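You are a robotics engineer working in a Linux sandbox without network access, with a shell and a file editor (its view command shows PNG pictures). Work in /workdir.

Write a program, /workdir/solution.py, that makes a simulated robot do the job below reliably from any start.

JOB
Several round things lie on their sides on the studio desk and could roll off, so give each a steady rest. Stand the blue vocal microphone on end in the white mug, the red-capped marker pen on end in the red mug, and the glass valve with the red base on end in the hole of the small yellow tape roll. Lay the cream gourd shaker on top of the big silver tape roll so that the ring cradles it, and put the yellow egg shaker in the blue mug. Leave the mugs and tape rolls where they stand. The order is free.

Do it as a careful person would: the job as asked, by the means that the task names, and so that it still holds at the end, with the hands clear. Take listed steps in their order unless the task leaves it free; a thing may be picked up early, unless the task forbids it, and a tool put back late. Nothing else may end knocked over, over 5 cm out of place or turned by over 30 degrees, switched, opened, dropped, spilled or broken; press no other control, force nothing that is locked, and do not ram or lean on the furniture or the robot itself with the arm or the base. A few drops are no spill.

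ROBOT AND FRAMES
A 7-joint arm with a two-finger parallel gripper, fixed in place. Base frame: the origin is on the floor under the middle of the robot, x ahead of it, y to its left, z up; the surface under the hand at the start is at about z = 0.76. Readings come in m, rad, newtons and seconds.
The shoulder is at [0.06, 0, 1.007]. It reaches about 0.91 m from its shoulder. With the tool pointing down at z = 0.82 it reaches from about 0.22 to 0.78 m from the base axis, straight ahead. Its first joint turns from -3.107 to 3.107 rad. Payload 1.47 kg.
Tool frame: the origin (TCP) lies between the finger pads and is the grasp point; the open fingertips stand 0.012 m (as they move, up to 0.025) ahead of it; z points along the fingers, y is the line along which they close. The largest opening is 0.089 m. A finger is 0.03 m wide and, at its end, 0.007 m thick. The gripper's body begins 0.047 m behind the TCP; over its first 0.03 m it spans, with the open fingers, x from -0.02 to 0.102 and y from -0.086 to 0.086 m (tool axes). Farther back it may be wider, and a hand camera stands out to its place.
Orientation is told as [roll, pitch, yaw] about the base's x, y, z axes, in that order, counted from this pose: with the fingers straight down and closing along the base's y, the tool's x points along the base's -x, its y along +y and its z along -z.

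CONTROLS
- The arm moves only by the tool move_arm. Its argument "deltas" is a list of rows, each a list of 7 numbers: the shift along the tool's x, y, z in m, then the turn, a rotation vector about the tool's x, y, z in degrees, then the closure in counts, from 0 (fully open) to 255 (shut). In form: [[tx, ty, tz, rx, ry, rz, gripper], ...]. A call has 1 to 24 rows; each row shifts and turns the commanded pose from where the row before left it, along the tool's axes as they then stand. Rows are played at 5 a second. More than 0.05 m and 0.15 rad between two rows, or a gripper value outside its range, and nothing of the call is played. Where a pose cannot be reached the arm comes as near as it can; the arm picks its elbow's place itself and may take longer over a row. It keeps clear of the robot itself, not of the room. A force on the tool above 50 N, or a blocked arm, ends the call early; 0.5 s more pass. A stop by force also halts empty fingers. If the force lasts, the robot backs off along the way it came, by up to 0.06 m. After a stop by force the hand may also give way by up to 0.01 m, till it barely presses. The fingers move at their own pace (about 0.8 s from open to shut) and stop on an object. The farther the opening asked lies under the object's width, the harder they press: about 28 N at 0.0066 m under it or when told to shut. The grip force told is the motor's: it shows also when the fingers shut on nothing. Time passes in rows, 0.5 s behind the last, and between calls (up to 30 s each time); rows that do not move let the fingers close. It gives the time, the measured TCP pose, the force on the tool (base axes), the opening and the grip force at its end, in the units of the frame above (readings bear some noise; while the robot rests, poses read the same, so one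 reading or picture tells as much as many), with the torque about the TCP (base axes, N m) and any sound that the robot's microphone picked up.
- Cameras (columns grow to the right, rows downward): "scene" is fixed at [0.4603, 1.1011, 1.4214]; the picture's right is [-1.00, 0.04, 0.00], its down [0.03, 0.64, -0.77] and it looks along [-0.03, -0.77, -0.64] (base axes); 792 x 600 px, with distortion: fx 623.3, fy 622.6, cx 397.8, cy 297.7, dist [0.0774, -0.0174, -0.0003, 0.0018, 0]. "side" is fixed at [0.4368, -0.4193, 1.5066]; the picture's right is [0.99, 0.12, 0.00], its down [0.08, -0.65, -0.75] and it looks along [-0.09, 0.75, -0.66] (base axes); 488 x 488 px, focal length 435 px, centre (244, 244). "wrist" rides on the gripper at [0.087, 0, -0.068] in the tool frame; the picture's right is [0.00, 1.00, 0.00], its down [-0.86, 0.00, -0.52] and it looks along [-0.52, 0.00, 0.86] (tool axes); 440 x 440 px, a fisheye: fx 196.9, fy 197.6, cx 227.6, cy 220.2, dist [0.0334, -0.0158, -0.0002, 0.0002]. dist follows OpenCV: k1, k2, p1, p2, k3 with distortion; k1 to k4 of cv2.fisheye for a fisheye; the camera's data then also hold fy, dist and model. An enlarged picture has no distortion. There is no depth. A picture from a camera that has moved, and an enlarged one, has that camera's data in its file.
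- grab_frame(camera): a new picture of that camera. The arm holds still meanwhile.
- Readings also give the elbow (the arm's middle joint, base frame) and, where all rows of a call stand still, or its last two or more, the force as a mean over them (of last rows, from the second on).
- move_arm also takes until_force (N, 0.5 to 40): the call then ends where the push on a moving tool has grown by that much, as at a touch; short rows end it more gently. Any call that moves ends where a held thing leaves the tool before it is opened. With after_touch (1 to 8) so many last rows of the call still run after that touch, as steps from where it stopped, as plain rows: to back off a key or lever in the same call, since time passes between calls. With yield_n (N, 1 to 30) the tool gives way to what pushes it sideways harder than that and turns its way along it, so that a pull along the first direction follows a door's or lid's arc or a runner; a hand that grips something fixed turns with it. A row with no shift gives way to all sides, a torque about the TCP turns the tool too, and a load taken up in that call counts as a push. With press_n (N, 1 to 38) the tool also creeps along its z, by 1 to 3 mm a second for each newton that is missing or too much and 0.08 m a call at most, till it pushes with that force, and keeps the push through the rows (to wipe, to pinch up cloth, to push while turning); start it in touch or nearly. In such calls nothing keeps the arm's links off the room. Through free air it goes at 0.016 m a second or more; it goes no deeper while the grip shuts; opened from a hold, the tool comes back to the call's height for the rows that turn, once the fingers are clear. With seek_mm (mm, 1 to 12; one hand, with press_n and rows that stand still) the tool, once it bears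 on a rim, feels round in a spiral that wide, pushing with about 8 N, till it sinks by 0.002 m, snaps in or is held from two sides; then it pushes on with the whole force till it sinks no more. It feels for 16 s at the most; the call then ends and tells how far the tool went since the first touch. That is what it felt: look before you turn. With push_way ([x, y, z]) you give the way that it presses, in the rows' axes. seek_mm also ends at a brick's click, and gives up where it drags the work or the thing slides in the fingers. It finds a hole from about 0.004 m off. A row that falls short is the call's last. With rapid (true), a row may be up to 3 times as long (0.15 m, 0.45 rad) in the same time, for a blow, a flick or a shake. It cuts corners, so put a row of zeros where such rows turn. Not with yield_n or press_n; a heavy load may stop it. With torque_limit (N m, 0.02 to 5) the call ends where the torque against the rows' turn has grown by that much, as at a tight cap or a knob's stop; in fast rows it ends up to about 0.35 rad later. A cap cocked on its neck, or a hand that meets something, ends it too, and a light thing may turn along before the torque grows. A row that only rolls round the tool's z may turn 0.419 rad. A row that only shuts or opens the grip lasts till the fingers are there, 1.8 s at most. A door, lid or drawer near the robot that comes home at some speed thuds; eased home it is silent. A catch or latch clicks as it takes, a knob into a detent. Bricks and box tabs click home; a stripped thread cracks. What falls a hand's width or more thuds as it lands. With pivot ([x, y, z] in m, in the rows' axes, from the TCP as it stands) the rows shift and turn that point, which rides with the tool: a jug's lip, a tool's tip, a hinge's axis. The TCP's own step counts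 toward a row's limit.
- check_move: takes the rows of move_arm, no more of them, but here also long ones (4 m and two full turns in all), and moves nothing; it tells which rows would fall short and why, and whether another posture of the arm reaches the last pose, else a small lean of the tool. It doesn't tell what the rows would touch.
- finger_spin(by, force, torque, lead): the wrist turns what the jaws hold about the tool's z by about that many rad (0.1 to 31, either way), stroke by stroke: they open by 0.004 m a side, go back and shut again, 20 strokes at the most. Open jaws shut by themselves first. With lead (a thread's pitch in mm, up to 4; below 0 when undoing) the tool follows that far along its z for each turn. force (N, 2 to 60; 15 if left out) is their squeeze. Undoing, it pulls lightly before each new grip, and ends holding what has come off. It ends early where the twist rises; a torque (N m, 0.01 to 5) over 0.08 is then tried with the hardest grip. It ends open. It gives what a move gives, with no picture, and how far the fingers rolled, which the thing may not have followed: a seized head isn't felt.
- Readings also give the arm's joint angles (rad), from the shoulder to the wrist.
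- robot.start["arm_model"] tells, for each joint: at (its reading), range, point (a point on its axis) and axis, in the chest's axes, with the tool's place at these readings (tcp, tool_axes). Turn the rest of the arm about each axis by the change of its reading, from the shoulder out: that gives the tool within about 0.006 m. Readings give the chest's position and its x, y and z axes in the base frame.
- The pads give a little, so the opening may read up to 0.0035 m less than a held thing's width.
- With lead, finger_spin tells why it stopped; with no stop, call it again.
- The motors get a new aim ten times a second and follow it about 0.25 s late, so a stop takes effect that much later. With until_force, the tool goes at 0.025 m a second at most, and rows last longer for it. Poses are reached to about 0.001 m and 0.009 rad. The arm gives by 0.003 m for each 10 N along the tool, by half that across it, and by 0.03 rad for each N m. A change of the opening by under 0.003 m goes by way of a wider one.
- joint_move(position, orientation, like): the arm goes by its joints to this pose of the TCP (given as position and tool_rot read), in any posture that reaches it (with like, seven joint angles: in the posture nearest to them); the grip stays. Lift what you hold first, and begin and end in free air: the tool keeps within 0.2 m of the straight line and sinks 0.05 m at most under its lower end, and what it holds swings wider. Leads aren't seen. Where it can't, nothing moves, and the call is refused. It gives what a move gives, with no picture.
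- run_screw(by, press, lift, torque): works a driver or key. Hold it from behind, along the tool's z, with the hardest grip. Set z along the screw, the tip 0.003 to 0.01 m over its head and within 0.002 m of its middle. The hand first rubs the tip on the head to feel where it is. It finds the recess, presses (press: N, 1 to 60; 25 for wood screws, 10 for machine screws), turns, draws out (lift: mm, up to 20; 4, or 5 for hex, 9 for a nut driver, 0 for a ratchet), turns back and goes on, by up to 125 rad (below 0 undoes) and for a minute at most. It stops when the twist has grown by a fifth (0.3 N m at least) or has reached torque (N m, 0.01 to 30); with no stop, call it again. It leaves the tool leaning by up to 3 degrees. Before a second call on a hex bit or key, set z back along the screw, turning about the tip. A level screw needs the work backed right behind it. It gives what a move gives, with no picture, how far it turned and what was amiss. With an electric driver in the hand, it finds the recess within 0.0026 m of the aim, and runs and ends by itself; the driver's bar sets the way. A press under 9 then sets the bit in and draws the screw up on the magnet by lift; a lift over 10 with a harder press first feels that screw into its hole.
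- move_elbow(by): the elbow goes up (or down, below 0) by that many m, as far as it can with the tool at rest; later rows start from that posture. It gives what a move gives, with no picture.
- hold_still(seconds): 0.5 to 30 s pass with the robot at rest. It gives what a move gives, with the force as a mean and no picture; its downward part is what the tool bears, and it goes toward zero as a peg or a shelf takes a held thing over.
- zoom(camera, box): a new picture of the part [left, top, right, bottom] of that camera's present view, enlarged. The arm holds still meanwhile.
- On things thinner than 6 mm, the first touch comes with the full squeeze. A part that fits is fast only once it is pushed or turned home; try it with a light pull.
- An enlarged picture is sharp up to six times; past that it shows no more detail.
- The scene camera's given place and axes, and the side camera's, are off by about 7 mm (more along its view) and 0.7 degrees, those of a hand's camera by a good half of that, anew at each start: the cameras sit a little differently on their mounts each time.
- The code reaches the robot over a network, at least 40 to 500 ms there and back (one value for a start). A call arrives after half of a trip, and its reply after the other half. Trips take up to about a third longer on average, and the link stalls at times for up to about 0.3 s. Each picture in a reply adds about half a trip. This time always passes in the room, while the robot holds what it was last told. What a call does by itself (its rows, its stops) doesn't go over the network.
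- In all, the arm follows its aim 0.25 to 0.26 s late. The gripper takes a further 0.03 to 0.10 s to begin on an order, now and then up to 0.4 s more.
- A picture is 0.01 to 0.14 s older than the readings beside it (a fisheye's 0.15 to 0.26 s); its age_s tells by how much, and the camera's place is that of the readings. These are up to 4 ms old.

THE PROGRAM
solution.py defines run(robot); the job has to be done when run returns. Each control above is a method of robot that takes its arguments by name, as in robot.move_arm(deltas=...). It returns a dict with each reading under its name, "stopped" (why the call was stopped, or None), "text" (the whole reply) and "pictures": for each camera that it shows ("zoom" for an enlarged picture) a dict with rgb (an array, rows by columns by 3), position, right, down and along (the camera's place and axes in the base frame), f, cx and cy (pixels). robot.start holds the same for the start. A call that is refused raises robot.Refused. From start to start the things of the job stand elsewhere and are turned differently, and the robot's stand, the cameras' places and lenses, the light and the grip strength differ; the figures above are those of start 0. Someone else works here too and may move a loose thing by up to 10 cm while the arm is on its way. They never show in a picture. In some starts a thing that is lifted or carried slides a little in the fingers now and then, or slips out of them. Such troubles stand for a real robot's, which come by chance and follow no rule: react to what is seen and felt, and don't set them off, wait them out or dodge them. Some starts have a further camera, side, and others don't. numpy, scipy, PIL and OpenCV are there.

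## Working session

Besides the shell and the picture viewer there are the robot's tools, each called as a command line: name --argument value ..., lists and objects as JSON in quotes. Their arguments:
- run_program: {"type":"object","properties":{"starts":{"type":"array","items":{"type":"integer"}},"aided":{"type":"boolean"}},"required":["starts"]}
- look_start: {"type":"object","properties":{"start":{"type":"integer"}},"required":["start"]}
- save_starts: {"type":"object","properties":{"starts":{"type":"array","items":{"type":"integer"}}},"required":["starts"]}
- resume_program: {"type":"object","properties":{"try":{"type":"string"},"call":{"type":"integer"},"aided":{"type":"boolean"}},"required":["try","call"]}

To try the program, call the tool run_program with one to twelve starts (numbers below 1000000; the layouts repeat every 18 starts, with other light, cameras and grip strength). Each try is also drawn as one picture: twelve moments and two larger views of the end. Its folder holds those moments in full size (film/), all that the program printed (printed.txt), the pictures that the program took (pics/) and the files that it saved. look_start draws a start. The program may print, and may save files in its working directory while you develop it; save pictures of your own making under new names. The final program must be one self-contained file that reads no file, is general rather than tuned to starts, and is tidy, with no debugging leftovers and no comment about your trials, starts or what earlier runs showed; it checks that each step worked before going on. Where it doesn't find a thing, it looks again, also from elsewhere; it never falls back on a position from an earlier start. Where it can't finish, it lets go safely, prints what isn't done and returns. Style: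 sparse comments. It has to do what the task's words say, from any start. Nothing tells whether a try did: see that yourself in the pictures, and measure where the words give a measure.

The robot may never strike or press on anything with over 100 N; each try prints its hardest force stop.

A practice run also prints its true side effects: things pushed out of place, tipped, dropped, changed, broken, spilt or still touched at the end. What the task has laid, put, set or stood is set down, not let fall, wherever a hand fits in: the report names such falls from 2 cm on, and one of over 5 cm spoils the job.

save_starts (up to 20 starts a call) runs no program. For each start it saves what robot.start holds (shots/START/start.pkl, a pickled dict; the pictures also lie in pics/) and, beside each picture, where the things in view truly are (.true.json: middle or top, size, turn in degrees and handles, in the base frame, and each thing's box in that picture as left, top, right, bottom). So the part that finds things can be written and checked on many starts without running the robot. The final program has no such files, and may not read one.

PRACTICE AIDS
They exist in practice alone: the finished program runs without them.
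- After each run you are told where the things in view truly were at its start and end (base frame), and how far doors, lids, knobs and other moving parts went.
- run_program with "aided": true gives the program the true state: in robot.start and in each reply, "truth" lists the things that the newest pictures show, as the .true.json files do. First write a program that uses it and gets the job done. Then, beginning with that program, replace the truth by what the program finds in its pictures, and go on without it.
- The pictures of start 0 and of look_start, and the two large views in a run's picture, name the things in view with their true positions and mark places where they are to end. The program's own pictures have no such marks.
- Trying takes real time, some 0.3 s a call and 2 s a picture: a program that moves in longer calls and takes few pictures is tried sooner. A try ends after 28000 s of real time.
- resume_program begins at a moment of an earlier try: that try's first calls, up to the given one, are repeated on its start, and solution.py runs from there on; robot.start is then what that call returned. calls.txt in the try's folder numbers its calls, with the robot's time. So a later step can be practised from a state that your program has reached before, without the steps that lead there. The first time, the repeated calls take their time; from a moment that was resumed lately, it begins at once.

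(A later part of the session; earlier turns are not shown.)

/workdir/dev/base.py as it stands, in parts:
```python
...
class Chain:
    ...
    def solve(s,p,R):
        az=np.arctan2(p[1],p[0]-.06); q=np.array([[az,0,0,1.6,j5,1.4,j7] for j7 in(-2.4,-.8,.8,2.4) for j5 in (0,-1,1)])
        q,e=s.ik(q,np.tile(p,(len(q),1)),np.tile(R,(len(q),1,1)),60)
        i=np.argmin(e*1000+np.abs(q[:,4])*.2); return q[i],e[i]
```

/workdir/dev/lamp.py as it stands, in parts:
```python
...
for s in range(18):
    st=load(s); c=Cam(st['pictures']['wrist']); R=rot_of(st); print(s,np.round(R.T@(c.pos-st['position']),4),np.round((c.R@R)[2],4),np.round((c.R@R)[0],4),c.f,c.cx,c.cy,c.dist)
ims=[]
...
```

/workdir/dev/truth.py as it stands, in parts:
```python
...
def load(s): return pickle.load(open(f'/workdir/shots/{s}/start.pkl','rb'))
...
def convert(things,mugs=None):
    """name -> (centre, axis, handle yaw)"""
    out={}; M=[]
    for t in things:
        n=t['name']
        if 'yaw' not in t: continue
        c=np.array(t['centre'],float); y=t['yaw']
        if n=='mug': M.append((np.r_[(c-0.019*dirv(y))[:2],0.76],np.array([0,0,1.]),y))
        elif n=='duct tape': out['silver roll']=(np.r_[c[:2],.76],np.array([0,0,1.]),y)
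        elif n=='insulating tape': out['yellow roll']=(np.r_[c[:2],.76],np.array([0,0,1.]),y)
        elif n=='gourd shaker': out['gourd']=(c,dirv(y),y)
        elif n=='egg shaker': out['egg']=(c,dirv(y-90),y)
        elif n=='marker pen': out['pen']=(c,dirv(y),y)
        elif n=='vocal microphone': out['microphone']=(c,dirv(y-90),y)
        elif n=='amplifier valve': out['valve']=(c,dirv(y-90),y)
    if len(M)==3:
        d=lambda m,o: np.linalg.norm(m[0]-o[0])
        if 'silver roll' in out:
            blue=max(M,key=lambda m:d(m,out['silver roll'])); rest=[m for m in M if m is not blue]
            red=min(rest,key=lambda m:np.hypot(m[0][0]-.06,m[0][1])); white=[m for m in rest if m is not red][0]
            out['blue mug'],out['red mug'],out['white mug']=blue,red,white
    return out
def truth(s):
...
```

```bash
mkdir -p /workdir/src; cd /workdir/src; cat > a_head.py <<'E'
"""Gives the round things on the studio desk a steady rest in the mugs and tape rolls."""
from dataclasses import dataclass, replace

import cv2
import numpy as np
from scipy.spatial.transform import Rotation

DESK = 0.76
UP = np.array([0.0, 0.0, 1.0])
TOOL_DOWN = np.diag([-1.0, 1.0, -1.0])


class Trouble(Exception):
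    """A step did not go as planned."""


def norm(v):
    return np.linalg.norm(v, axis=-1)


def unit(v):
    v = np.asarray(v, float)
    return v / np.maximum(norm(v), 1e-12)[..., None]


def dot(a, b):
    return np.sum(a * b, axis=-1)


def level(v):
    return np.asarray(v, float) * [1, 1, 0]


def heading(angle):
    return np.stack([np.cos(angle), np.sin(angle), np.zeros_like(angle)], -1)


def turn(vector):
    return Rotation.from_rotvec(vector).as_matrix()


def angle_between(a, b):
    return np.arccos(np.clip(dot(a, b), -1, 1))


def ramp(x, zero, one):
    return np.clip((x - zero) / (one - zero), 0, 1)


def tool_axes(z, x):
    z = unit(z)
    x = unit(x - dot(x, z)[..., None] * z)
    return np.stack([x, np.cross(z, x), z], -1)


E
cat > b_shapes.py <<'E'
# ---------------------------------------------------------------- shapes

class Shape:
    """A body of revolution. Its outline lists (height, radius, colour up to the next point), in mm."""

    def __init__(self, outline, key, rest=0.0, droop=0.0, hollow=False):
        self.s = np.array([p[0] for p in outline]) / 1000
        self.r = np.array([p[1] for p in outline]) / 1000
        self.colours = np.array([COLOURS.index(p[2]) for p in outline[:-1]])
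        self.normals = unit(np.stack([np.diff(self.s), -np.diff(self.r)], -1))
        self.lengths = np.hypot(np.diff(self.s), np.diff(self.r))
        self.foot, self.top, self.radius = self.s.min(), self.s.max(), self.r.max()
        self.bore = self.r[-1] if hollow else 0.0
        self.key, self.rest, self.droop, self.hollow = COLOURS.index(key), rest, droop, hollow

    def radius_at(self, s):
        last = np.argmax(self.s) + 1
        return np.interp(s, self.s[:last], self.r[:last])

    def stations(self, spacing):
        """Points along the outline: their segment, height and radius."""
        counts = np.maximum(1, np.round(self.lengths / spacing)).astype(int)
        i = np.repeat(np.arange(len(counts)), counts)
        t = np.concatenate([(np.arange(n) + 0.5) / n for n in counts])
        return i, self.s[i] + t * np.diff(self.s)[i], self.r[i] + t * np.diff(self.r)[i]

    def lying(self, xy, yaw):
        centre = np.concatenate([xy, np.full(np.shape(yaw) + (1,), DESK + self.rest)], -1)
        if self.hollow:
            return centre, np.broadcast_to(UP, centre.shape)
        return centre, unit(heading(yaw) + self.droop * UP)


COLOURS = ("any", "red", "blue", "yellow", "cream", "white", "grey", "dark", "card", "wood")
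WOOD = COLOURS.index("wood")


def mug(colour):
    return Shape([(2, 38.5, colour), (94, 39, "any"), (94.1, 35.7, "grey"), (70, 35.5, None)],
                 "grey" if colour == "any" else colour, hollow=True)


SHAPES = {
    "red mug": mug("red"),
    "blue mug": mug("blue"),
    "silver roll": Shape([(0, 57.5, "any"), (48, 57.5, "white"), (48, 40.8, "card"), (48, 38, "card"),
                          (25, 38, None)], "white", hollow=True),
    "yellow roll": Shape([(0, 31, "yellow"), (19, 31, "yellow"), (19, 20.3, "any"), (19, 17.25, "card"),
                          (9, 17.25, None)], "yellow", hollow=True),
    "white mug": mug("any"),
    "microphone": Shape([(-105, 0, "blue"), (-105, 13.5, "blue"), (-102, 15.8, "blue"), (42, 16, "dark"),
                         (43, 17.5, "dark"), (58, 20, "grey"), (74, 24, "grey"), (88, 22, "grey"),
                         (101, 13.5, "grey"), (105.5, 0, None)], "blue", rest=0.0206, droop=0.044),
    "gourd": Shape([(-68, 0, "cream"), (-68, 19, "cream"), (-43, 32, "cream"), (0, 35, "cream"),
                    (43, 32, "cream"), (68, 19, "cream"), (68, 0, None)], "cream", rest=0.035),
    "egg": Shape([(-28, 0, "yellow"), (-27.5, 11.5, "yellow"), (-18, 20, "yellow"), (-4, 22, "yellow"),
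                  (16, 17, "yellow"), (26.5, 8, "yellow"), (28, 0, None)], "yellow", rest=0.0215),
    "pen": Shape([(-67.5, 0, "red"), (-67.5, 8.2, "red"), (-59, 8.4, "white"), (20.5, 8.4, "red"),
                  (22, 8.9, "red"), (64, 8.8, "red"), (67.5, 7, "red"), (67.5, 0, None)], "red", rest=0.009),
    "valve": Shape([(-35, 0, "any"), (-35, 15.7, "red"), (-12, 15.7, "dark"), (-11, 15.3, "dark"),
                    (35, 15.3, "dark"), (46, 11, "any"), (52, 0, None)], "red", rest=0.0155),
}


@dataclass
class Thing:
    name: str
    centre: np.ndarray
    axis: np.ndarray
    score: float = 0.0

    @property
    def shape(self):
        return SHAPES[self.name]

    def point(self, s):
        return self.centre + np.multiply.outer(s, self.axis)

    def in_tool(self, p, R):
        return replace(self, centre=(self.centre - p) @ R, axis=self.axis @ R)

    def in_room(self, p, R):
        return replace(self, centre=p + R @ self.centre, axis=R @ self.axis)


E
cat > c_vision.py <<'E'
# ---------------------------------------------------------------- pictures

class Lens:
    """A camera at one pose. `error` is the correction of its mount: a shift and a turn in its own axes."""

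    def __init__(self, data, error):
        self.told = np.array(data["position"], float)
        self.told_axes = Rotation.from_matrix([data["right"], data["down"], data["along"]]).as_matrix()
        self.focal = np.array([data["f"], data.get("fy", data["f"])])
        self.middle = np.array([data["cx"], data["cy"]])
        self.size = np.array(data["rgb"].shape[1::-1])
        self.dist, self.model, self.error = data.get("dist"), data.get("model"), error

    @property
    def position(self):
        return self.told + self.error[:3] @ self.told_axes

    def project(self, points):
        axes = turn(self.error[3:]).T @ self.told_axes
        x, y, z = np.moveaxis((points - self.position) @ axes.T, -1, 0)
        if self.model == "fisheye":
            r = np.hypot(x, y) + 1e-12
            angle = np.arctan2(r, z)
            gain = angle * np.polyval([*self.dist[::-1], 1], np.minimum(angle, 1.5) ** 2) / r
            x, y = x * gain, y * gain
        else:
            x, y = x / np.maximum(z, 1e-3), y / np.maximum(z, 1e-3)
            if self.dist is not None:
                k1, k2, p1, p2, k3 = self.dist
                r2 = np.minimum(x * x + y * y, 1.5)
                gain = np.polyval([k3, k2, k1, 1], r2)
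                x, y = (x * gain + 2 * p1 * x * y + p2 * (r2 + 2 * x * x),
                        y * gain + 2 * p2 * x * y + p1 * (r2 + 2 * y * y))
        return np.stack([x, y], -1) * self.focal + self.middle - 0.5

    def covers(self, uv, border=2):
        inside = np.all((uv > border) & (uv < self.size - 1 - border), -1)
        if self.model == "fisheye":
            inside &= norm(uv - self.middle) < 0.47 * self.size[0]
        return inside


def colour_maps(rgb):
    """How well each pixel fits each of COLOURS."""
    hue, sat, val = cv2.split(cv2.cvtColor(rgb / 255, cv2.COLOR_RGB2HSV))
    hue = (hue + 60) % 360 - 60
    lit = ramp(val, 0.04, 0.1)
    glare = ramp(val, 0.85, 0.97)
    warm = ramp(hue, 14, 22) * ramp(hue, 75, 65)
    maps = {
        "any": np.ones_like(hue),
        "red": ramp(hue, -35, -20) * ramp(hue, 21, 13) * ramp(sat, 0.25, 0.5) * lit,
        "blue": ramp(hue, 190, 208) * ramp(hue, 275, 245) * ramp(sat, 0.1, 0.3) * lit,
        "yellow": warm * ramp(hue + 20 * sat, 49, 55) * ramp(sat + 0.15 * glare, 0.42, 0.6) * lit,
        "cream": np.maximum(ramp(hue, 37, 45) * ramp(hue, 110, 80) * ramp(sat, 0.03, 0.1), glare)
        * ramp(sat - 0.15 * glare, 0.5, 0.36) * ramp(val, 0.25, 0.45),
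        "white": ramp(sat - 0.15 * glare, 0.3, 0.15) * ramp(val, 0.2, 0.4),
        "grey": ramp(sat, 0.38, 0.22) * lit,
        "dark": np.maximum(ramp(val, 0.55, 0.35), ramp(sat, 0.33, 0.2)) * ramp(sat * val, 0.3, 0.18),
        "card": np.maximum(warm * ramp(sat, 0.1, 0.22), ramp(val, 0.2, 0.1)),
        "wood": np.maximum(warm * ramp(sat, 0.14, 0.27) * ramp(val, 0.1, 0.22), glare * ramp(hue, 120, 80)),
    }
    return np.stack([maps[name] for name in COLOURS], -1)


class Picture(Lens):
    def __init__(self, data, error, hand=None):
        super().__init__(data, error)
        self.rgb = cv2.GaussianBlur(data["rgb"].astype(np.float32), (0, 0), 0.6)
        self.maps = np.round(255 * colour_maps(self.rgb)).astype(np.uint8)
        self.hand = hand

    def colour(self, uv, which):
        u, v = np.moveaxis(np.clip(np.round(uv), 0, self.size - 1).astype(int), -1, 0)
        return self.maps[v, u, which] / 255

    def shows(self, points, uv):
        seen = self.covers(uv)
        if self.hand is not None:
            seen[seen] = ~hand_hides(*self.hand, self.position, points[seen])
        return seen


def facing_axes(centre, axis, eye):
    """The directions across the axis, toward the eye and sideways, and the eye's distance and height."""
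    height = dot(eye - centre, axis)
    across = eye - centre - height[..., None] * axis + 1e-7
    toward = unit(across)
    return toward, np.cross(axis, toward), norm(across), height


def colour_score(shape, centres, axes, picture):
    """For many poses: how well the surface has its colours and how well it stands out from the desk."""
    toward, side, far, height = facing_axes(centres, axes, picture.position)
    basis = np.stack([axes, toward, side], 1)
    i, s, r = shape.stations(0.014)
    angles = np.radians(np.arange(0, 360, 30) if shape.hollow else [-35, 0, 35])
    keep = shape.colours[i] > 0
    i, s, r = (np.repeat(a[keep], len(angles)) for a in (i, s, r))
    phi = np.resize(angles, len(i))
    points = centres[:, None] + np.stack([s, r * np.cos(phi), r * np.sin(phi)], -1) @ basis
    facing = shape.normals[i, 0] * (far[:, None] * np.cos(phi) - r) + shape.normals[i, 1] * (height[:, None] - s)
    uv = picture.project(points)
    weight = ramp(facing / np.hypot(far, height)[:, None], 0.05, 0.5) * np.minimum(shape.lengths[i], 0.014)
    seen = weight * picture.shows(points, uv)
    fits = picture.colour(uv, shape.colours[i]) * seen
    inside = np.ones(len(centres))
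    for colour in np.unique(shape.colours[i]):
        part = shape.colours[i] == colour
        inside *= (fits[:, part].sum(1) + 0.002) / (seen[:, part].sum(1) + 0.003)

    if shape.hollow:
        phi = np.radians(np.arange(-100, 101, 20))
        rim = (shape.radius + 0.01) * np.stack([0 * phi, np.cos(phi), np.sin(phi)], -1)
        around = np.concatenate([rim, [[shape.top, -shape.radius - 0.01, 0]]])
    else:
        s = np.linspace(shape.foot + 0.006, shape.top - 0.006, 7)
        r = shape.radius_at(s) + 0.008
        beyond = 0.008 + 0.5 * shape.radius
        around = np.concatenate([np.stack([s, 0 * s, r], -1), np.stack([s, 0 * s, -r], -1),
                                 [[shape.foot - beyond, 0, 0], [shape.top + beyond, 0, 0]] * 2])
    uv = picture.project(centres[:, None] + around @ basis)
    apart = 1 - 0.75 * picture.colour(uv, shape.key).mean(1)
    on_desk = ramp(picture.colour(uv, WOOD).mean(1), -0.1, 0.4)
    return inside * apart, on_desk, seen.sum(1) / (weight.sum(1) + 1e-9)


def contour(thing, eye, spacing):
    """Points on the edges that an eye sees, the edges' directions, and the colours on their inner side."""
    shape = thing.shape
    toward, side, far, height = facing_axes(thing.centre, thing.axis, eye)

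    def radial(phi):
        return np.outer(np.cos(phi), toward) + np.outer(np.sin(phi), side)

    def facing(i, s, r, phi):
        return shape.normals[i, 0] * (far * np.cos(phi) - r) + shape.normals[i, 1] * (height - s) > 0

    def slope(i, phi):
        return np.outer(shape.normals[i, 0], thing.axis) - shape.normals[i, 1][:, None] * radial(phi)

    parts = []
    i, s, r = shape.stations(spacing)
    cos = (r - shape.normals[i, 1] * (height - s) / np.maximum(shape.normals[i, 0], 1e-6)) / far
    keep = (np.abs(cos) < 0.98) & (shape.normals[i, 0] > 0.1)
    i, s, r, cos = i[keep], s[keep], r[keep], cos[keep]
    for sign in (1, -1):
        phi = sign * np.arccos(cos)
        parts.append((thing.point(s) + r[:, None] * radial(phi), slope(i, phi), -radial(phi), shape.colours[i]))
    for k in range(0 if shape.hollow else 1, len(shape.s) - 1):
        s, r = shape.s[k], shape.r[k]
        phi = np.linspace(0, 2 * np.pi, int(2 * np.pi * r / spacing) + 6, endpoint=False)
        above = facing(k, s, r, phi)
        below = facing(k - 1, s, r, phi) & (k > 0)
        keep = (above | below) if shape.colours[k] != shape.colours[k - 1] else (above != below)
        upper = above & (~below | (shape.colours[k - 1] == 0))
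        phi, i, sign = phi[keep], np.where(upper, k, k - 1)[keep], np.where(upper, 1, -1)[keep]
        parts.append((thing.point(s) + r * radial(phi), radial(phi + np.pi / 2),
                      sign[:, None] * slope(i, phi), shape.colours[i]))
    return [np.concatenate(column) for column in zip(*parts)]


@dataclass
class Edges:
    points: np.ndarray
    normals: np.ndarray   # how a shift of the point moves its edge, per m
    offsets: np.ndarray   # where the edge was found, in m
    strength: np.ndarray
    pixel: float


def find_edges(thing, picture, reach):
    """Searches across each expected edge, up to `reach` m, for the real one."""
    pixel = norm(thing.centre - picture.position) / picture.focal[0]
    points, tangents, inward, colours = contour(thing, picture.position, max(0.002, 2 * pixel))
    uv = picture.project(points)
    seen = picture.shows(points, uv)
    if seen.sum() < 8:
        return None
    points, tangents, inward, colours, uv = (a[seen] for a in (points, tangents, inward, colours, uv))
    jacobian = (picture.project(points[:, None] + 1e-4 * np.eye(3)) - uv[:, None]) / 1e-4
    along = unit(np.einsum("ni,nij->nj", tangents, jacobian))
    out = along[:, ::-1] * [1, -1]
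    out *= np.where(dot(np.einsum("ni,nij->nj", inward, jacobian), out) > 0, -1, 1)[:, None]
    normals = np.einsum("nij,nj->ni", jacobian, out)
    scale = norm(normals)
    width = np.maximum(reach * scale, 1.5)
    steps = np.arange(-int(width.max()) - 4, int(width.max()) + 5)
    line = uv[:, None] + steps[:, None] * out[:, None]
    profile = sum(cv2.remap(picture.rgb, (line + k * along[:, None]).astype(np.float32), None, cv2.INTER_LINEAR,
                            borderMode=cv2.BORDER_REPLICATE) for k in (-1.5, 0, 1.5)) / 3
    change = np.roll(profile, -1, 1) - np.roll(profile, 1, 1)
    mean = (np.roll(profile, -2, 1) + np.roll(profile, 2, 1)) / 2 + 20
    shade = dot(change, unit(mean))
    # A change of tint counts for more than one of brightness, which may be only a shadow.
    response = np.sqrt(0.25 * shade ** 2 + 4 * np.maximum(norm(change) ** 2 - shade ** 2, 0)) / norm(mean)
    peak = (response >= np.roll(response, 1, 1)) & (response > np.roll(response, -1, 1))
    inner = picture.colour(line - 2.5 * out[:, None], colours[:, None])
    strength = response / (response + 0.06) * (0.4 + 0.6 * inner) * peak * (np.abs(steps) <= width[:, None] + 0.5)
    best = np.argmax(strength * (1 - 0.5 * np.minimum(np.abs(steps) / width[:, None], 1)), 1)
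    best = np.clip(best, 1, len(steps) - 2)
    rows = np.arange(len(points))
    a, b, c = (response[rows, best + k] for k in (-1, 0, 1))
    offsets = steps[best] + np.clip(0.5 * (c - a) / np.maximum(2 * b - a - c, 1e-9), -0.5, 0.5)
    return Edges(points, normals / scale[:, None], offsets / scale, strength[rows, best], pixel)


def robust_solve(rows, offsets, strength, noise, spread, reach, shift=0.0):
    """Least squares that discounts stray edges; the unknowns have a prior of `spread` around -shift."""
    x = np.zeros(rows.shape[1])
    for scale in (1.0, 0.6, 0.35, 0.25):
        tolerance = np.maximum(scale * reach, noise)
        weight = strength ** 2 / (1 + ((offsets - rows @ x) / tolerance) ** 2) ** 2 / (3 * tolerance) ** 2
        x = np.linalg.solve((rows.T * weight) @ rows + np.diag(spread ** -2.0),
                            rows.T @ (weight * offsets) - shift / spread ** 2)
    return x


def edge_noise(edges):
    return np.full(len(edges.points), 0.0003 + 0.5 * edges.pixel)


ON_DESK = (np.eye(3), np.array([0.03, 0.03, 1e-5, 1e-5, 1e-5, 0.5]))


def fit(thing, pictures, reach, freedom=ON_DESK):
    """Moves a thing's outline onto the edges in the pictures. `freedom`: axes, and spreads along and about them."""
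    basis, spread = freedom
    shift = np.zeros(6)
    for span in np.geomspace(reach, 0.0012, 6):
        found = [e for e in (find_edges(thing, picture, span) for picture in pictures) if e]
        if not found:
            break
        points, normals, offsets, strength = (np.concatenate([getattr(e, field) for e in found])
                                              for field in ("points", "normals", "offsets", "strength"))
        rows = np.hstack([normals @ basis, np.cross(points - thing.centre, normals) @ basis])
        noise = np.concatenate([edge_noise(e) for e in found])
        step = robust_solve(rows, offsets, strength, noise, spread, span, shift)
        shift += step
        thing = replace(thing, centre=thing.centre + basis @ step[:3], axis=turn(basis @ step[3:]) @ thing.axis)
    return replace(thing, score=match(thing, pictures))


def match(thing, pictures):
    """From 0 to 1: how well the pictures show this thing at this pose."""
    scores, weights = [], []
    for picture in pictures:
        colour, _, seen = colour_score(thing.shape, thing.centre[None], thing.axis[None], picture)
        edges = find_edges(thing, picture, 0.0015)
        if edges and seen[0] > 0.15:
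            near = np.exp(-0.5 * (edges.offsets / (0.0005 + 0.6 * edges.pixel)) ** 2)
            scores.append(np.mean(near * ramp(edges.strength, 0.15, 0.55)) * colour[0] ** 0.5)
            weights.append(seen[0])
    return float(np.dot(scores, weights) / max(sum(weights), 0.4))


def strongest(points, scores, count, apart):
    """Indices of the best points that lie apart from each other."""
    scores, chosen = scores.copy(), []
    while len(chosen) < count and scores.size and scores.max() > 0:
        chosen.append(np.argmax(scores))
        scores[norm(points - points[chosen[-1]]) < apart] = 0
    return chosen


def grid(low, high, step):
    return np.stack(np.meshgrid(*(np.arange(a, b, step) for a, b in zip(low, high)), indexing="ij"), -1)


def search(name, picture, middle=(0.3, 0.0), span=0.95, count=6):
    """Where this thing may rest on the desk by this picture, best first."""
    shape = SHAPES[name]
    xy = grid(np.subtract(middle, span), np.add(middle, span), 0.006).reshape(-1, 2)
    xy = xy[(norm(xy) > 0.15) & (norm(xy) < 1.05)]
    i, s, r = shape.stations(0.002)
    key = np.median(s[shape.colours[i] == shape.key])
    cells, _ = shape.lying(xy, np.zeros(len(xy)))
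    if shape.hollow:
        out = 0.0 if shape.key == COLOURS.index("grey") else shape.radius - 0.006
        cells = cells + key * UP + out * unit(level(picture.position - cells))
    uv = picture.project(cells)
    xy = xy[picture.covers(uv) & (picture.colour(uv, shape.key) > 0.3) & near_desk(picture, uv)]
    if not len(xy):
        return []
    yaws = np.zeros(1) if shape.hollow else np.radians(np.arange(0, 360, 30 if name in ("egg", "gourd") else 10))
    centres, axes = shape.lying(np.repeat(xy, len(yaws), 0), np.tile(yaws, len(xy)))
    if not shape.hollow:
        centres = centres - key * level(axes)
    scores = np.concatenate([np.prod(colour_score(shape, centres[k:k + 4000], axes[k:k + 4000], picture), 0)
                             for k in range(0, len(centres), 4000)])
    picks = strongest(np.hstack([centres, 0.02 * axes]), scores, count, 0.016)
    found = [fit(Thing(name, centres[k], axes[k]), [picture], 0.009) for k in picks]
    return sorted(found, key=lambda thing: -thing.score)


def near_desk(picture, uv):
    size = int(0.1 * picture.focal[0] / (picture.position[2] - DESK)) | 1
    u, v = np.clip(np.round(uv), 0, picture.size - 1).astype(int).T
    return cv2.blur(picture.maps[..., WOOD], (size, size))[v, u] > 25


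E
cat > /workdir/dev/build.sh <<'E'
cd /workdir/src; cat $(ls *.py | sort) > /workdir/dev/prog.py
E
sh /workdir/dev/build.sh
cd /workdir; cat > dev/t_search.py <<'E'
import sys,time; sys.path.insert(0,'/workdir/dev')
from prog import *; from truth import *
from multiprocessing import Pool
cv2.setNumThreads(1)
def one(s):
    st=load(s); T=truth(s); out=[]
    for cn in ('scene','side'):
        pic=Picture(st['pictures'][cn],np.zeros(6))
        for n in SHAPES:
            t0=time.time(); F=search(n,pic); dt=time.time()-t0
            good=[f for f in F if norm(level(f.centre-T[n][0]))<0.035 and (n in('egg',) or (abs(f.axis@T[n][1]) if n=='gourd' else f.axis@T[n][1])>0.93)]
            bad=[f for f in F if not any(f is g for g in good) and norm(level(f.centre-T[n][0]))>0.035]
            out.append((s,cn,n,good[0].score if good else 0,bad[0].score if bad else 0,dt,bool(F) and any(F[0] is g for g in good)))
    return out
if __name__=='__main__':
    R=sum(Pool(2).map(one,range(int(sys.argv[1]))),[])
    for n in SHAPES:
        r=[x for x in R if x[2]==n]
        print(n,'good',np.round(np.percentile([x[3] for x in r],[0,10,50,100]),2),'bad',np.round(np.percentile([x[4] for x in r],[50,90,100]),2),'t',round(np.mean([x[5] for x in r]),2),[(x[0],x[1][:2],round(x[3],2),round(x[4],2)) for x in r if not x[6]])
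E
export OPENBLAS_NUM_THREADS=1; time python3 dev/t_search.py 18
```

```text
red mug good [0.   0.55 0.61 0.71] bad [0.   0.1  0.17] t 0.25 [(4, 'sc', 0, 0.09)]
blue mug good [0.   0.38 0.51 0.72] bad [0.   0.11 0.28] t 0.27 [(15, 'si', 0, 0.11)]
silver roll good [0.   0.51 0.65 0.8 ] bad [0.16 0.22 0.26] t 0.31 [(4, 'si', 0, 0.13)]
yellow roll good [0.   0.39 0.73 0.86] bad [0.26 0.31 0.34] t 0.23 [(1, 'si', 0, 0.28), (5, 'sc', 0.05, 0.23), (5, 'si', 0, 0.23)]
white mug good [0.   0.   0.64 0.82] bad [0.63 0.7  0.79] t 0.29 [(2, 'si', 0, 0.49), (3, 'sc', 0, 0.66), (4, 'si', 0, 0.5), (5, 'sc', 0, 0.54), (6, 'sc', 0.68, 0.69), (6, 'si', 0, 0.68), (7, 'si', 0, 0.65), (8, 'sc', 0.7, 0.79), (9, 'sc', 0.68, 0.72), (9, 'si', 0, 0.66), (10, 'sc', 0, 0.42), (10, 'si', 0, 0.64), (12, 'sc', 0, 0.38), (12, 'si', 0.35, 0.69), (13, 'sc', 0, 0.4), (15, 'sc', 0, 0.32), (15, 'si', 0, 0.63), (16, 'si', 0, 0.47), (17, 'sc', 0, 0.68), (17, 'si', 0, 0.58)]
microphone good [0.37 0.51 0.69 0.88] bad [0.21 0.35 0.49] t 0.63 []
gourd good [0.   0.   0.52 0.75] bad [0.   0.33 0.54] t 0.41 [(0, 'si', 0, 0.43), (4, 'sc', 0, 0.29), (5, 'sc', 0.18, 0.18), (9, 'sc', 0.25, 0.26), (10, 'sc', 0, 0.54), (12, 'si', 0, 0.29), (13, 'sc', 0.24, 0.28), (16, 'si', 0, 0.42)]
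egg good [0.   0.7  0.85 0.95] bad [0.   0.42 0.46] t 0.25 [(6, 'si', 0, 0.36)]
pen good [0.   0.53 0.71 0.86] bad [0.2  0.29 0.44] t 0.43 [(3, 'sc', 0, 0.15)]
valve good [0.   0.45 0.6  0.76] bad [0.33 0.39 0.51] t 0.35 [(2, 'si', 0.37, 0.31), (4, 'sc', 0, 0.46)]
real	1m5.243s
user	2m4.907s
sys	0m1.340s
```

```bash
cd /workdir; cat >> src/c_vision.py <<'E'
def calibrate(sightings, spreads, loose=0.03):
    """Corrects the cameras' mounts so that all pictures agree on where the rings stand.

    `sightings` pairs pictures with the rings as they appear in them; `spreads` lists (error, its spread).
    """
    rings = {ring.name: ring for _, ring in sightings}
    column = {name: 2 * k for k, name in enumerate(rings)}
    column.update({id(error): 2 * len(rings) + 6 * k for k, (error, _) in enumerate(spreads)})
    spread = np.concatenate([np.full(2 * len(rings), loose)] + [s for _, s in spreads])
    for reach in (0.04, 0.008, 0.003, 0.0015, 0.0012):
        parts = []
        for picture, ring in sightings:
            seen = ring if reach > 0.01 else rings[ring.name]
            edges = find_edges(seen, picture, min(reach, 0.003))
            if not edges:
                continue
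            rows = np.zeros((len(edges.points), len(spread)))
            k, c = column[ring.name], column[id(picture.error)]
            rows[:, k:k + 2] = edges.normals[:, :2]
            rows[:, c:c + 3] = -edges.normals @ picture.told_axes.T
            rows[:, c + 3:c + 6] = -np.cross(edges.points - picture.position, edges.normals) @ picture.told_axes.T
            parts.append((rows, edges.offsets + edges.normals @ (seen.centre - rings[ring.name].centre),
                          edges.strength, edge_noise(edges)))
        shift = np.concatenate([np.zeros(2 * len(rings))] + [error for error, _ in spreads])
        step = robust_solve(*map(np.concatenate, zip(*parts)), spread, reach, shift)
        for name, ring in rings.items():
            rings[name] = replace(ring, centre=ring.centre + [*step[column[name]:column[name] + 2], 0])
        for error, _ in spreads:
            error += step[column[id(error)]:column[id(error)] + 6]
    return rings


E
sh dev/build.sh; cat > dev/t_cal.py <<'E'
import sys,time; sys.path.insert(0,'/workdir/dev')
from prog import *; from truth import *
import prog
from multiprocessing import Pool
cv2.setNumThreads(1)
def one(s):
    st=load(s); T=truth(s); out={}
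    for cn in ('scene','side'):
        err=np.zeros(6); pic=Picture(st['pictures'][cn],err); S=[]
        for n in SHAPES:
            if not SHAPES[n].hollow: continue
            F=[f for f in search(n,pic,T[n][0][:2],0.07) if f.score>0.33]
            if F: S.append((pic,F[0]))
        off=np.array([f.centre-T[f.name][0] for _,f in S])
        # pin the rings to the truth: first entry per name sets the common pose, so append truth last with a blind picture
        blind=Picture(dict(st['pictures'][cn],cx=1e5),err)
        calibrate(S+[(blind,Thing(f.name,T[f.name][0],UP)) for _,f in S],[(err,np.array([.007,.007,.015,.012,.012,.012]))],1e-4)
        sc=[match(Thing(f.name,T[f.name][0],UP),[pic]) for _,f in S]
        print(s,cn,len(S),np.round(norm(off).max(),3),np.round(err*1000),np.round(sc,2))
        out[cn]=err
    return out
if __name__=='__main__':
    pickle.dump(Pool(2).map(one,range(36)),open('/workdir/dev/cal.pkl','wb'))
E
export OPENBLAS_NUM_THREADS=1; python3 dev/t_cal.py | sort -n | awk '$2=="scene" && $1<18'
```

```text
0 scene 5 0.008 [ 2. -1. 14. -1. -8.  2.] [0.6  0.5  0.67 0.76 0.76]
1 scene 4 0.008 [2. 1. 8. 4. 3. 5.] [0.56 0.4  0.68 0.72]
2 scene 5 0.014 [ 3. -3.  7. -7.  6. -2.] [0.55 0.38 0.76 0.79 0.78]
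3 scene 5 0.022 [ -2.   4. -14.  10. -13.   9.] [0.66 0.61 0.73 0.62 0.66]
4 scene 4 0.021 [ -1.  -1.  -0.  -8.  -9. -14.] [0.61 0.48 0.54 0.7 ]
5 scene 4 0.012 [ 0. -4. -5.  2. -4. -5.] [0.58 0.48 0.56 0.69]
6 scene 5 0.022 [ -5.   5.   3.  -1. -13.  -5.] [0.54 0.72 0.54 0.78 0.7 ]
7 scene 5 0.011 [ 1.  9.  4.  5. -2. 11.] [0.61 0.48 0.7  0.74 0.77]
8 scene 5 0.01 [ 5.  1.  3.  7. -1.  2.] [0.54 0.54 0.7  0.77 0.65]
9 scene 5 0.008 [ 1.  1.  5. -1. -2. -8.] [0.64 0.47 0.76 0.4  0.68]
10 scene 5 0.034 [ 1.  3.  8. -9. -4.  2.] [0.58 0.48 0.65 0.67 0.69]
11 scene 5 0.012 [ 3. -1.  6. -1.  6. -2.] [0.59 0.46 0.75 0.82 0.73]
12 scene 5 0.01 [-1.  0. -7.  1.  0.  6.] [0.63 0.52 0.56 0.79 0.69]
13 scene 5 0.02 [  0.   3. -11.   4.  15. -12.] [0.64 0.52 0.7  0.76 0.79]
14 scene 5 0.024 [ -3.   2. -12.   7. -14.  -4.] [0.7  0.48 0.63 0.78 0.73]
15 scene 5 0.01 [  2.  -1. -15.  -2.   2.   1.] [0.54 0.61 0.64 0.8  0.59]
16 scene 5 0.02 [ 0.  3. -1. 14.  5.  0.] [0.62 0.54 0.75 0.86 0.64]
17 scene 5 0.022 [  1.   4.   3.  -8. -10.  -5.] [0.67 0.26 0.7  0.64 0.69]
```

```bash
cd /workdir; cat > dev/lamp.py <<'E'
import sys; sys.path.insert(0,'/workdir/dev')
from prog import *; from truth import *; from mont import mont
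from scipy.optimize import least_squares
cal=pickle.load(open('dev/cal.pkl','rb'))
def pic(s,c='scene'): return Picture(load(s)['pictures'][c],cal[s][c])
def tri(obs):
    P=[(pic(s),np.array(uv)) for s,uv in obs]
    r=least_squares(lambda x:np.concatenate([p.project(x)-uv for p,uv in P]),[.6,0,1.]); return r.x,np.round(r.fun,1)
head=tri([(3,(1065-792,747-600)),(16,(261,134)),(17,(1091-792,70)),(14,(621,67))]);print(head)
print('top',tri([(3,(1050-792,725-600)),(16,(241,113)),(17,(1095-792,38)),(14,(648,44))]))
foot=tri([(3,(1025-792,875-600)),(16,(232,222)),(17,(1109-792,146)),(14,(625,181))]);print(foot)
def rect(p,o,a,b,ra,rb,step):
    A,B=np.meshgrid(np.arange(*ra,step),np.arange(*rb,step)); uv=p.project(o+A[...,None]*a+B[...,None]*b).astype(np.float32)
    return cv2.remap(p.rgb,uv,None,cv2.INTER_LINEAR)
g=lambda im:(255*(im/255.)**.5).astype(np.uint8)
P=[pic(s,c) for s in (3,14,16,17,21,32,34,35) for c in('scene','side')]
top=np.median([rect(p,np.array([.67,-.08,.76]),np.array([1,0,0]),np.array([0,-1,0]),(-.3,.4),(-.35,.15),.001)[:500,:700] for p in P],0)
d=unit(level(head[0]-foot[0])); print(d)
o=np.r_[foot[0][:2],.76]
sides=[rect(p,o,d,-UP,(-.1,.25),(-.4,.1),.001)[:500,:350] for p in P if abs(unit(p.position-o)@np.cross(d,UP))>.4]
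print(len(sides))
cv2.imwrite('v/a.png',np.hstack([g(top),g(np.median(sides,0)),g(sides[0])])[...,::-1])
E
python3 dev/lamp.py
```

```text
(array([0.60790765, 0.04147644, 1.06482329]), array([-0.1, -1.2, -1.3, -2.1, -0.3, -0.5, -1.1,  3. ]))
top (array([ 0.62055257, -0.00287398,  1.08419418]), array([-2.7,  0.5,  2. , -2.9,  0.3,  2. , -0.4, -0.1]))
(array([ 0.68474974, -0.09721976,  0.77554134]), array([-0.6, -1.3,  0.4,  0.6, -0.9, -0.8, -0. ,  1.6]))
[-0.48462399  0.87472258  0.        ]
8
```

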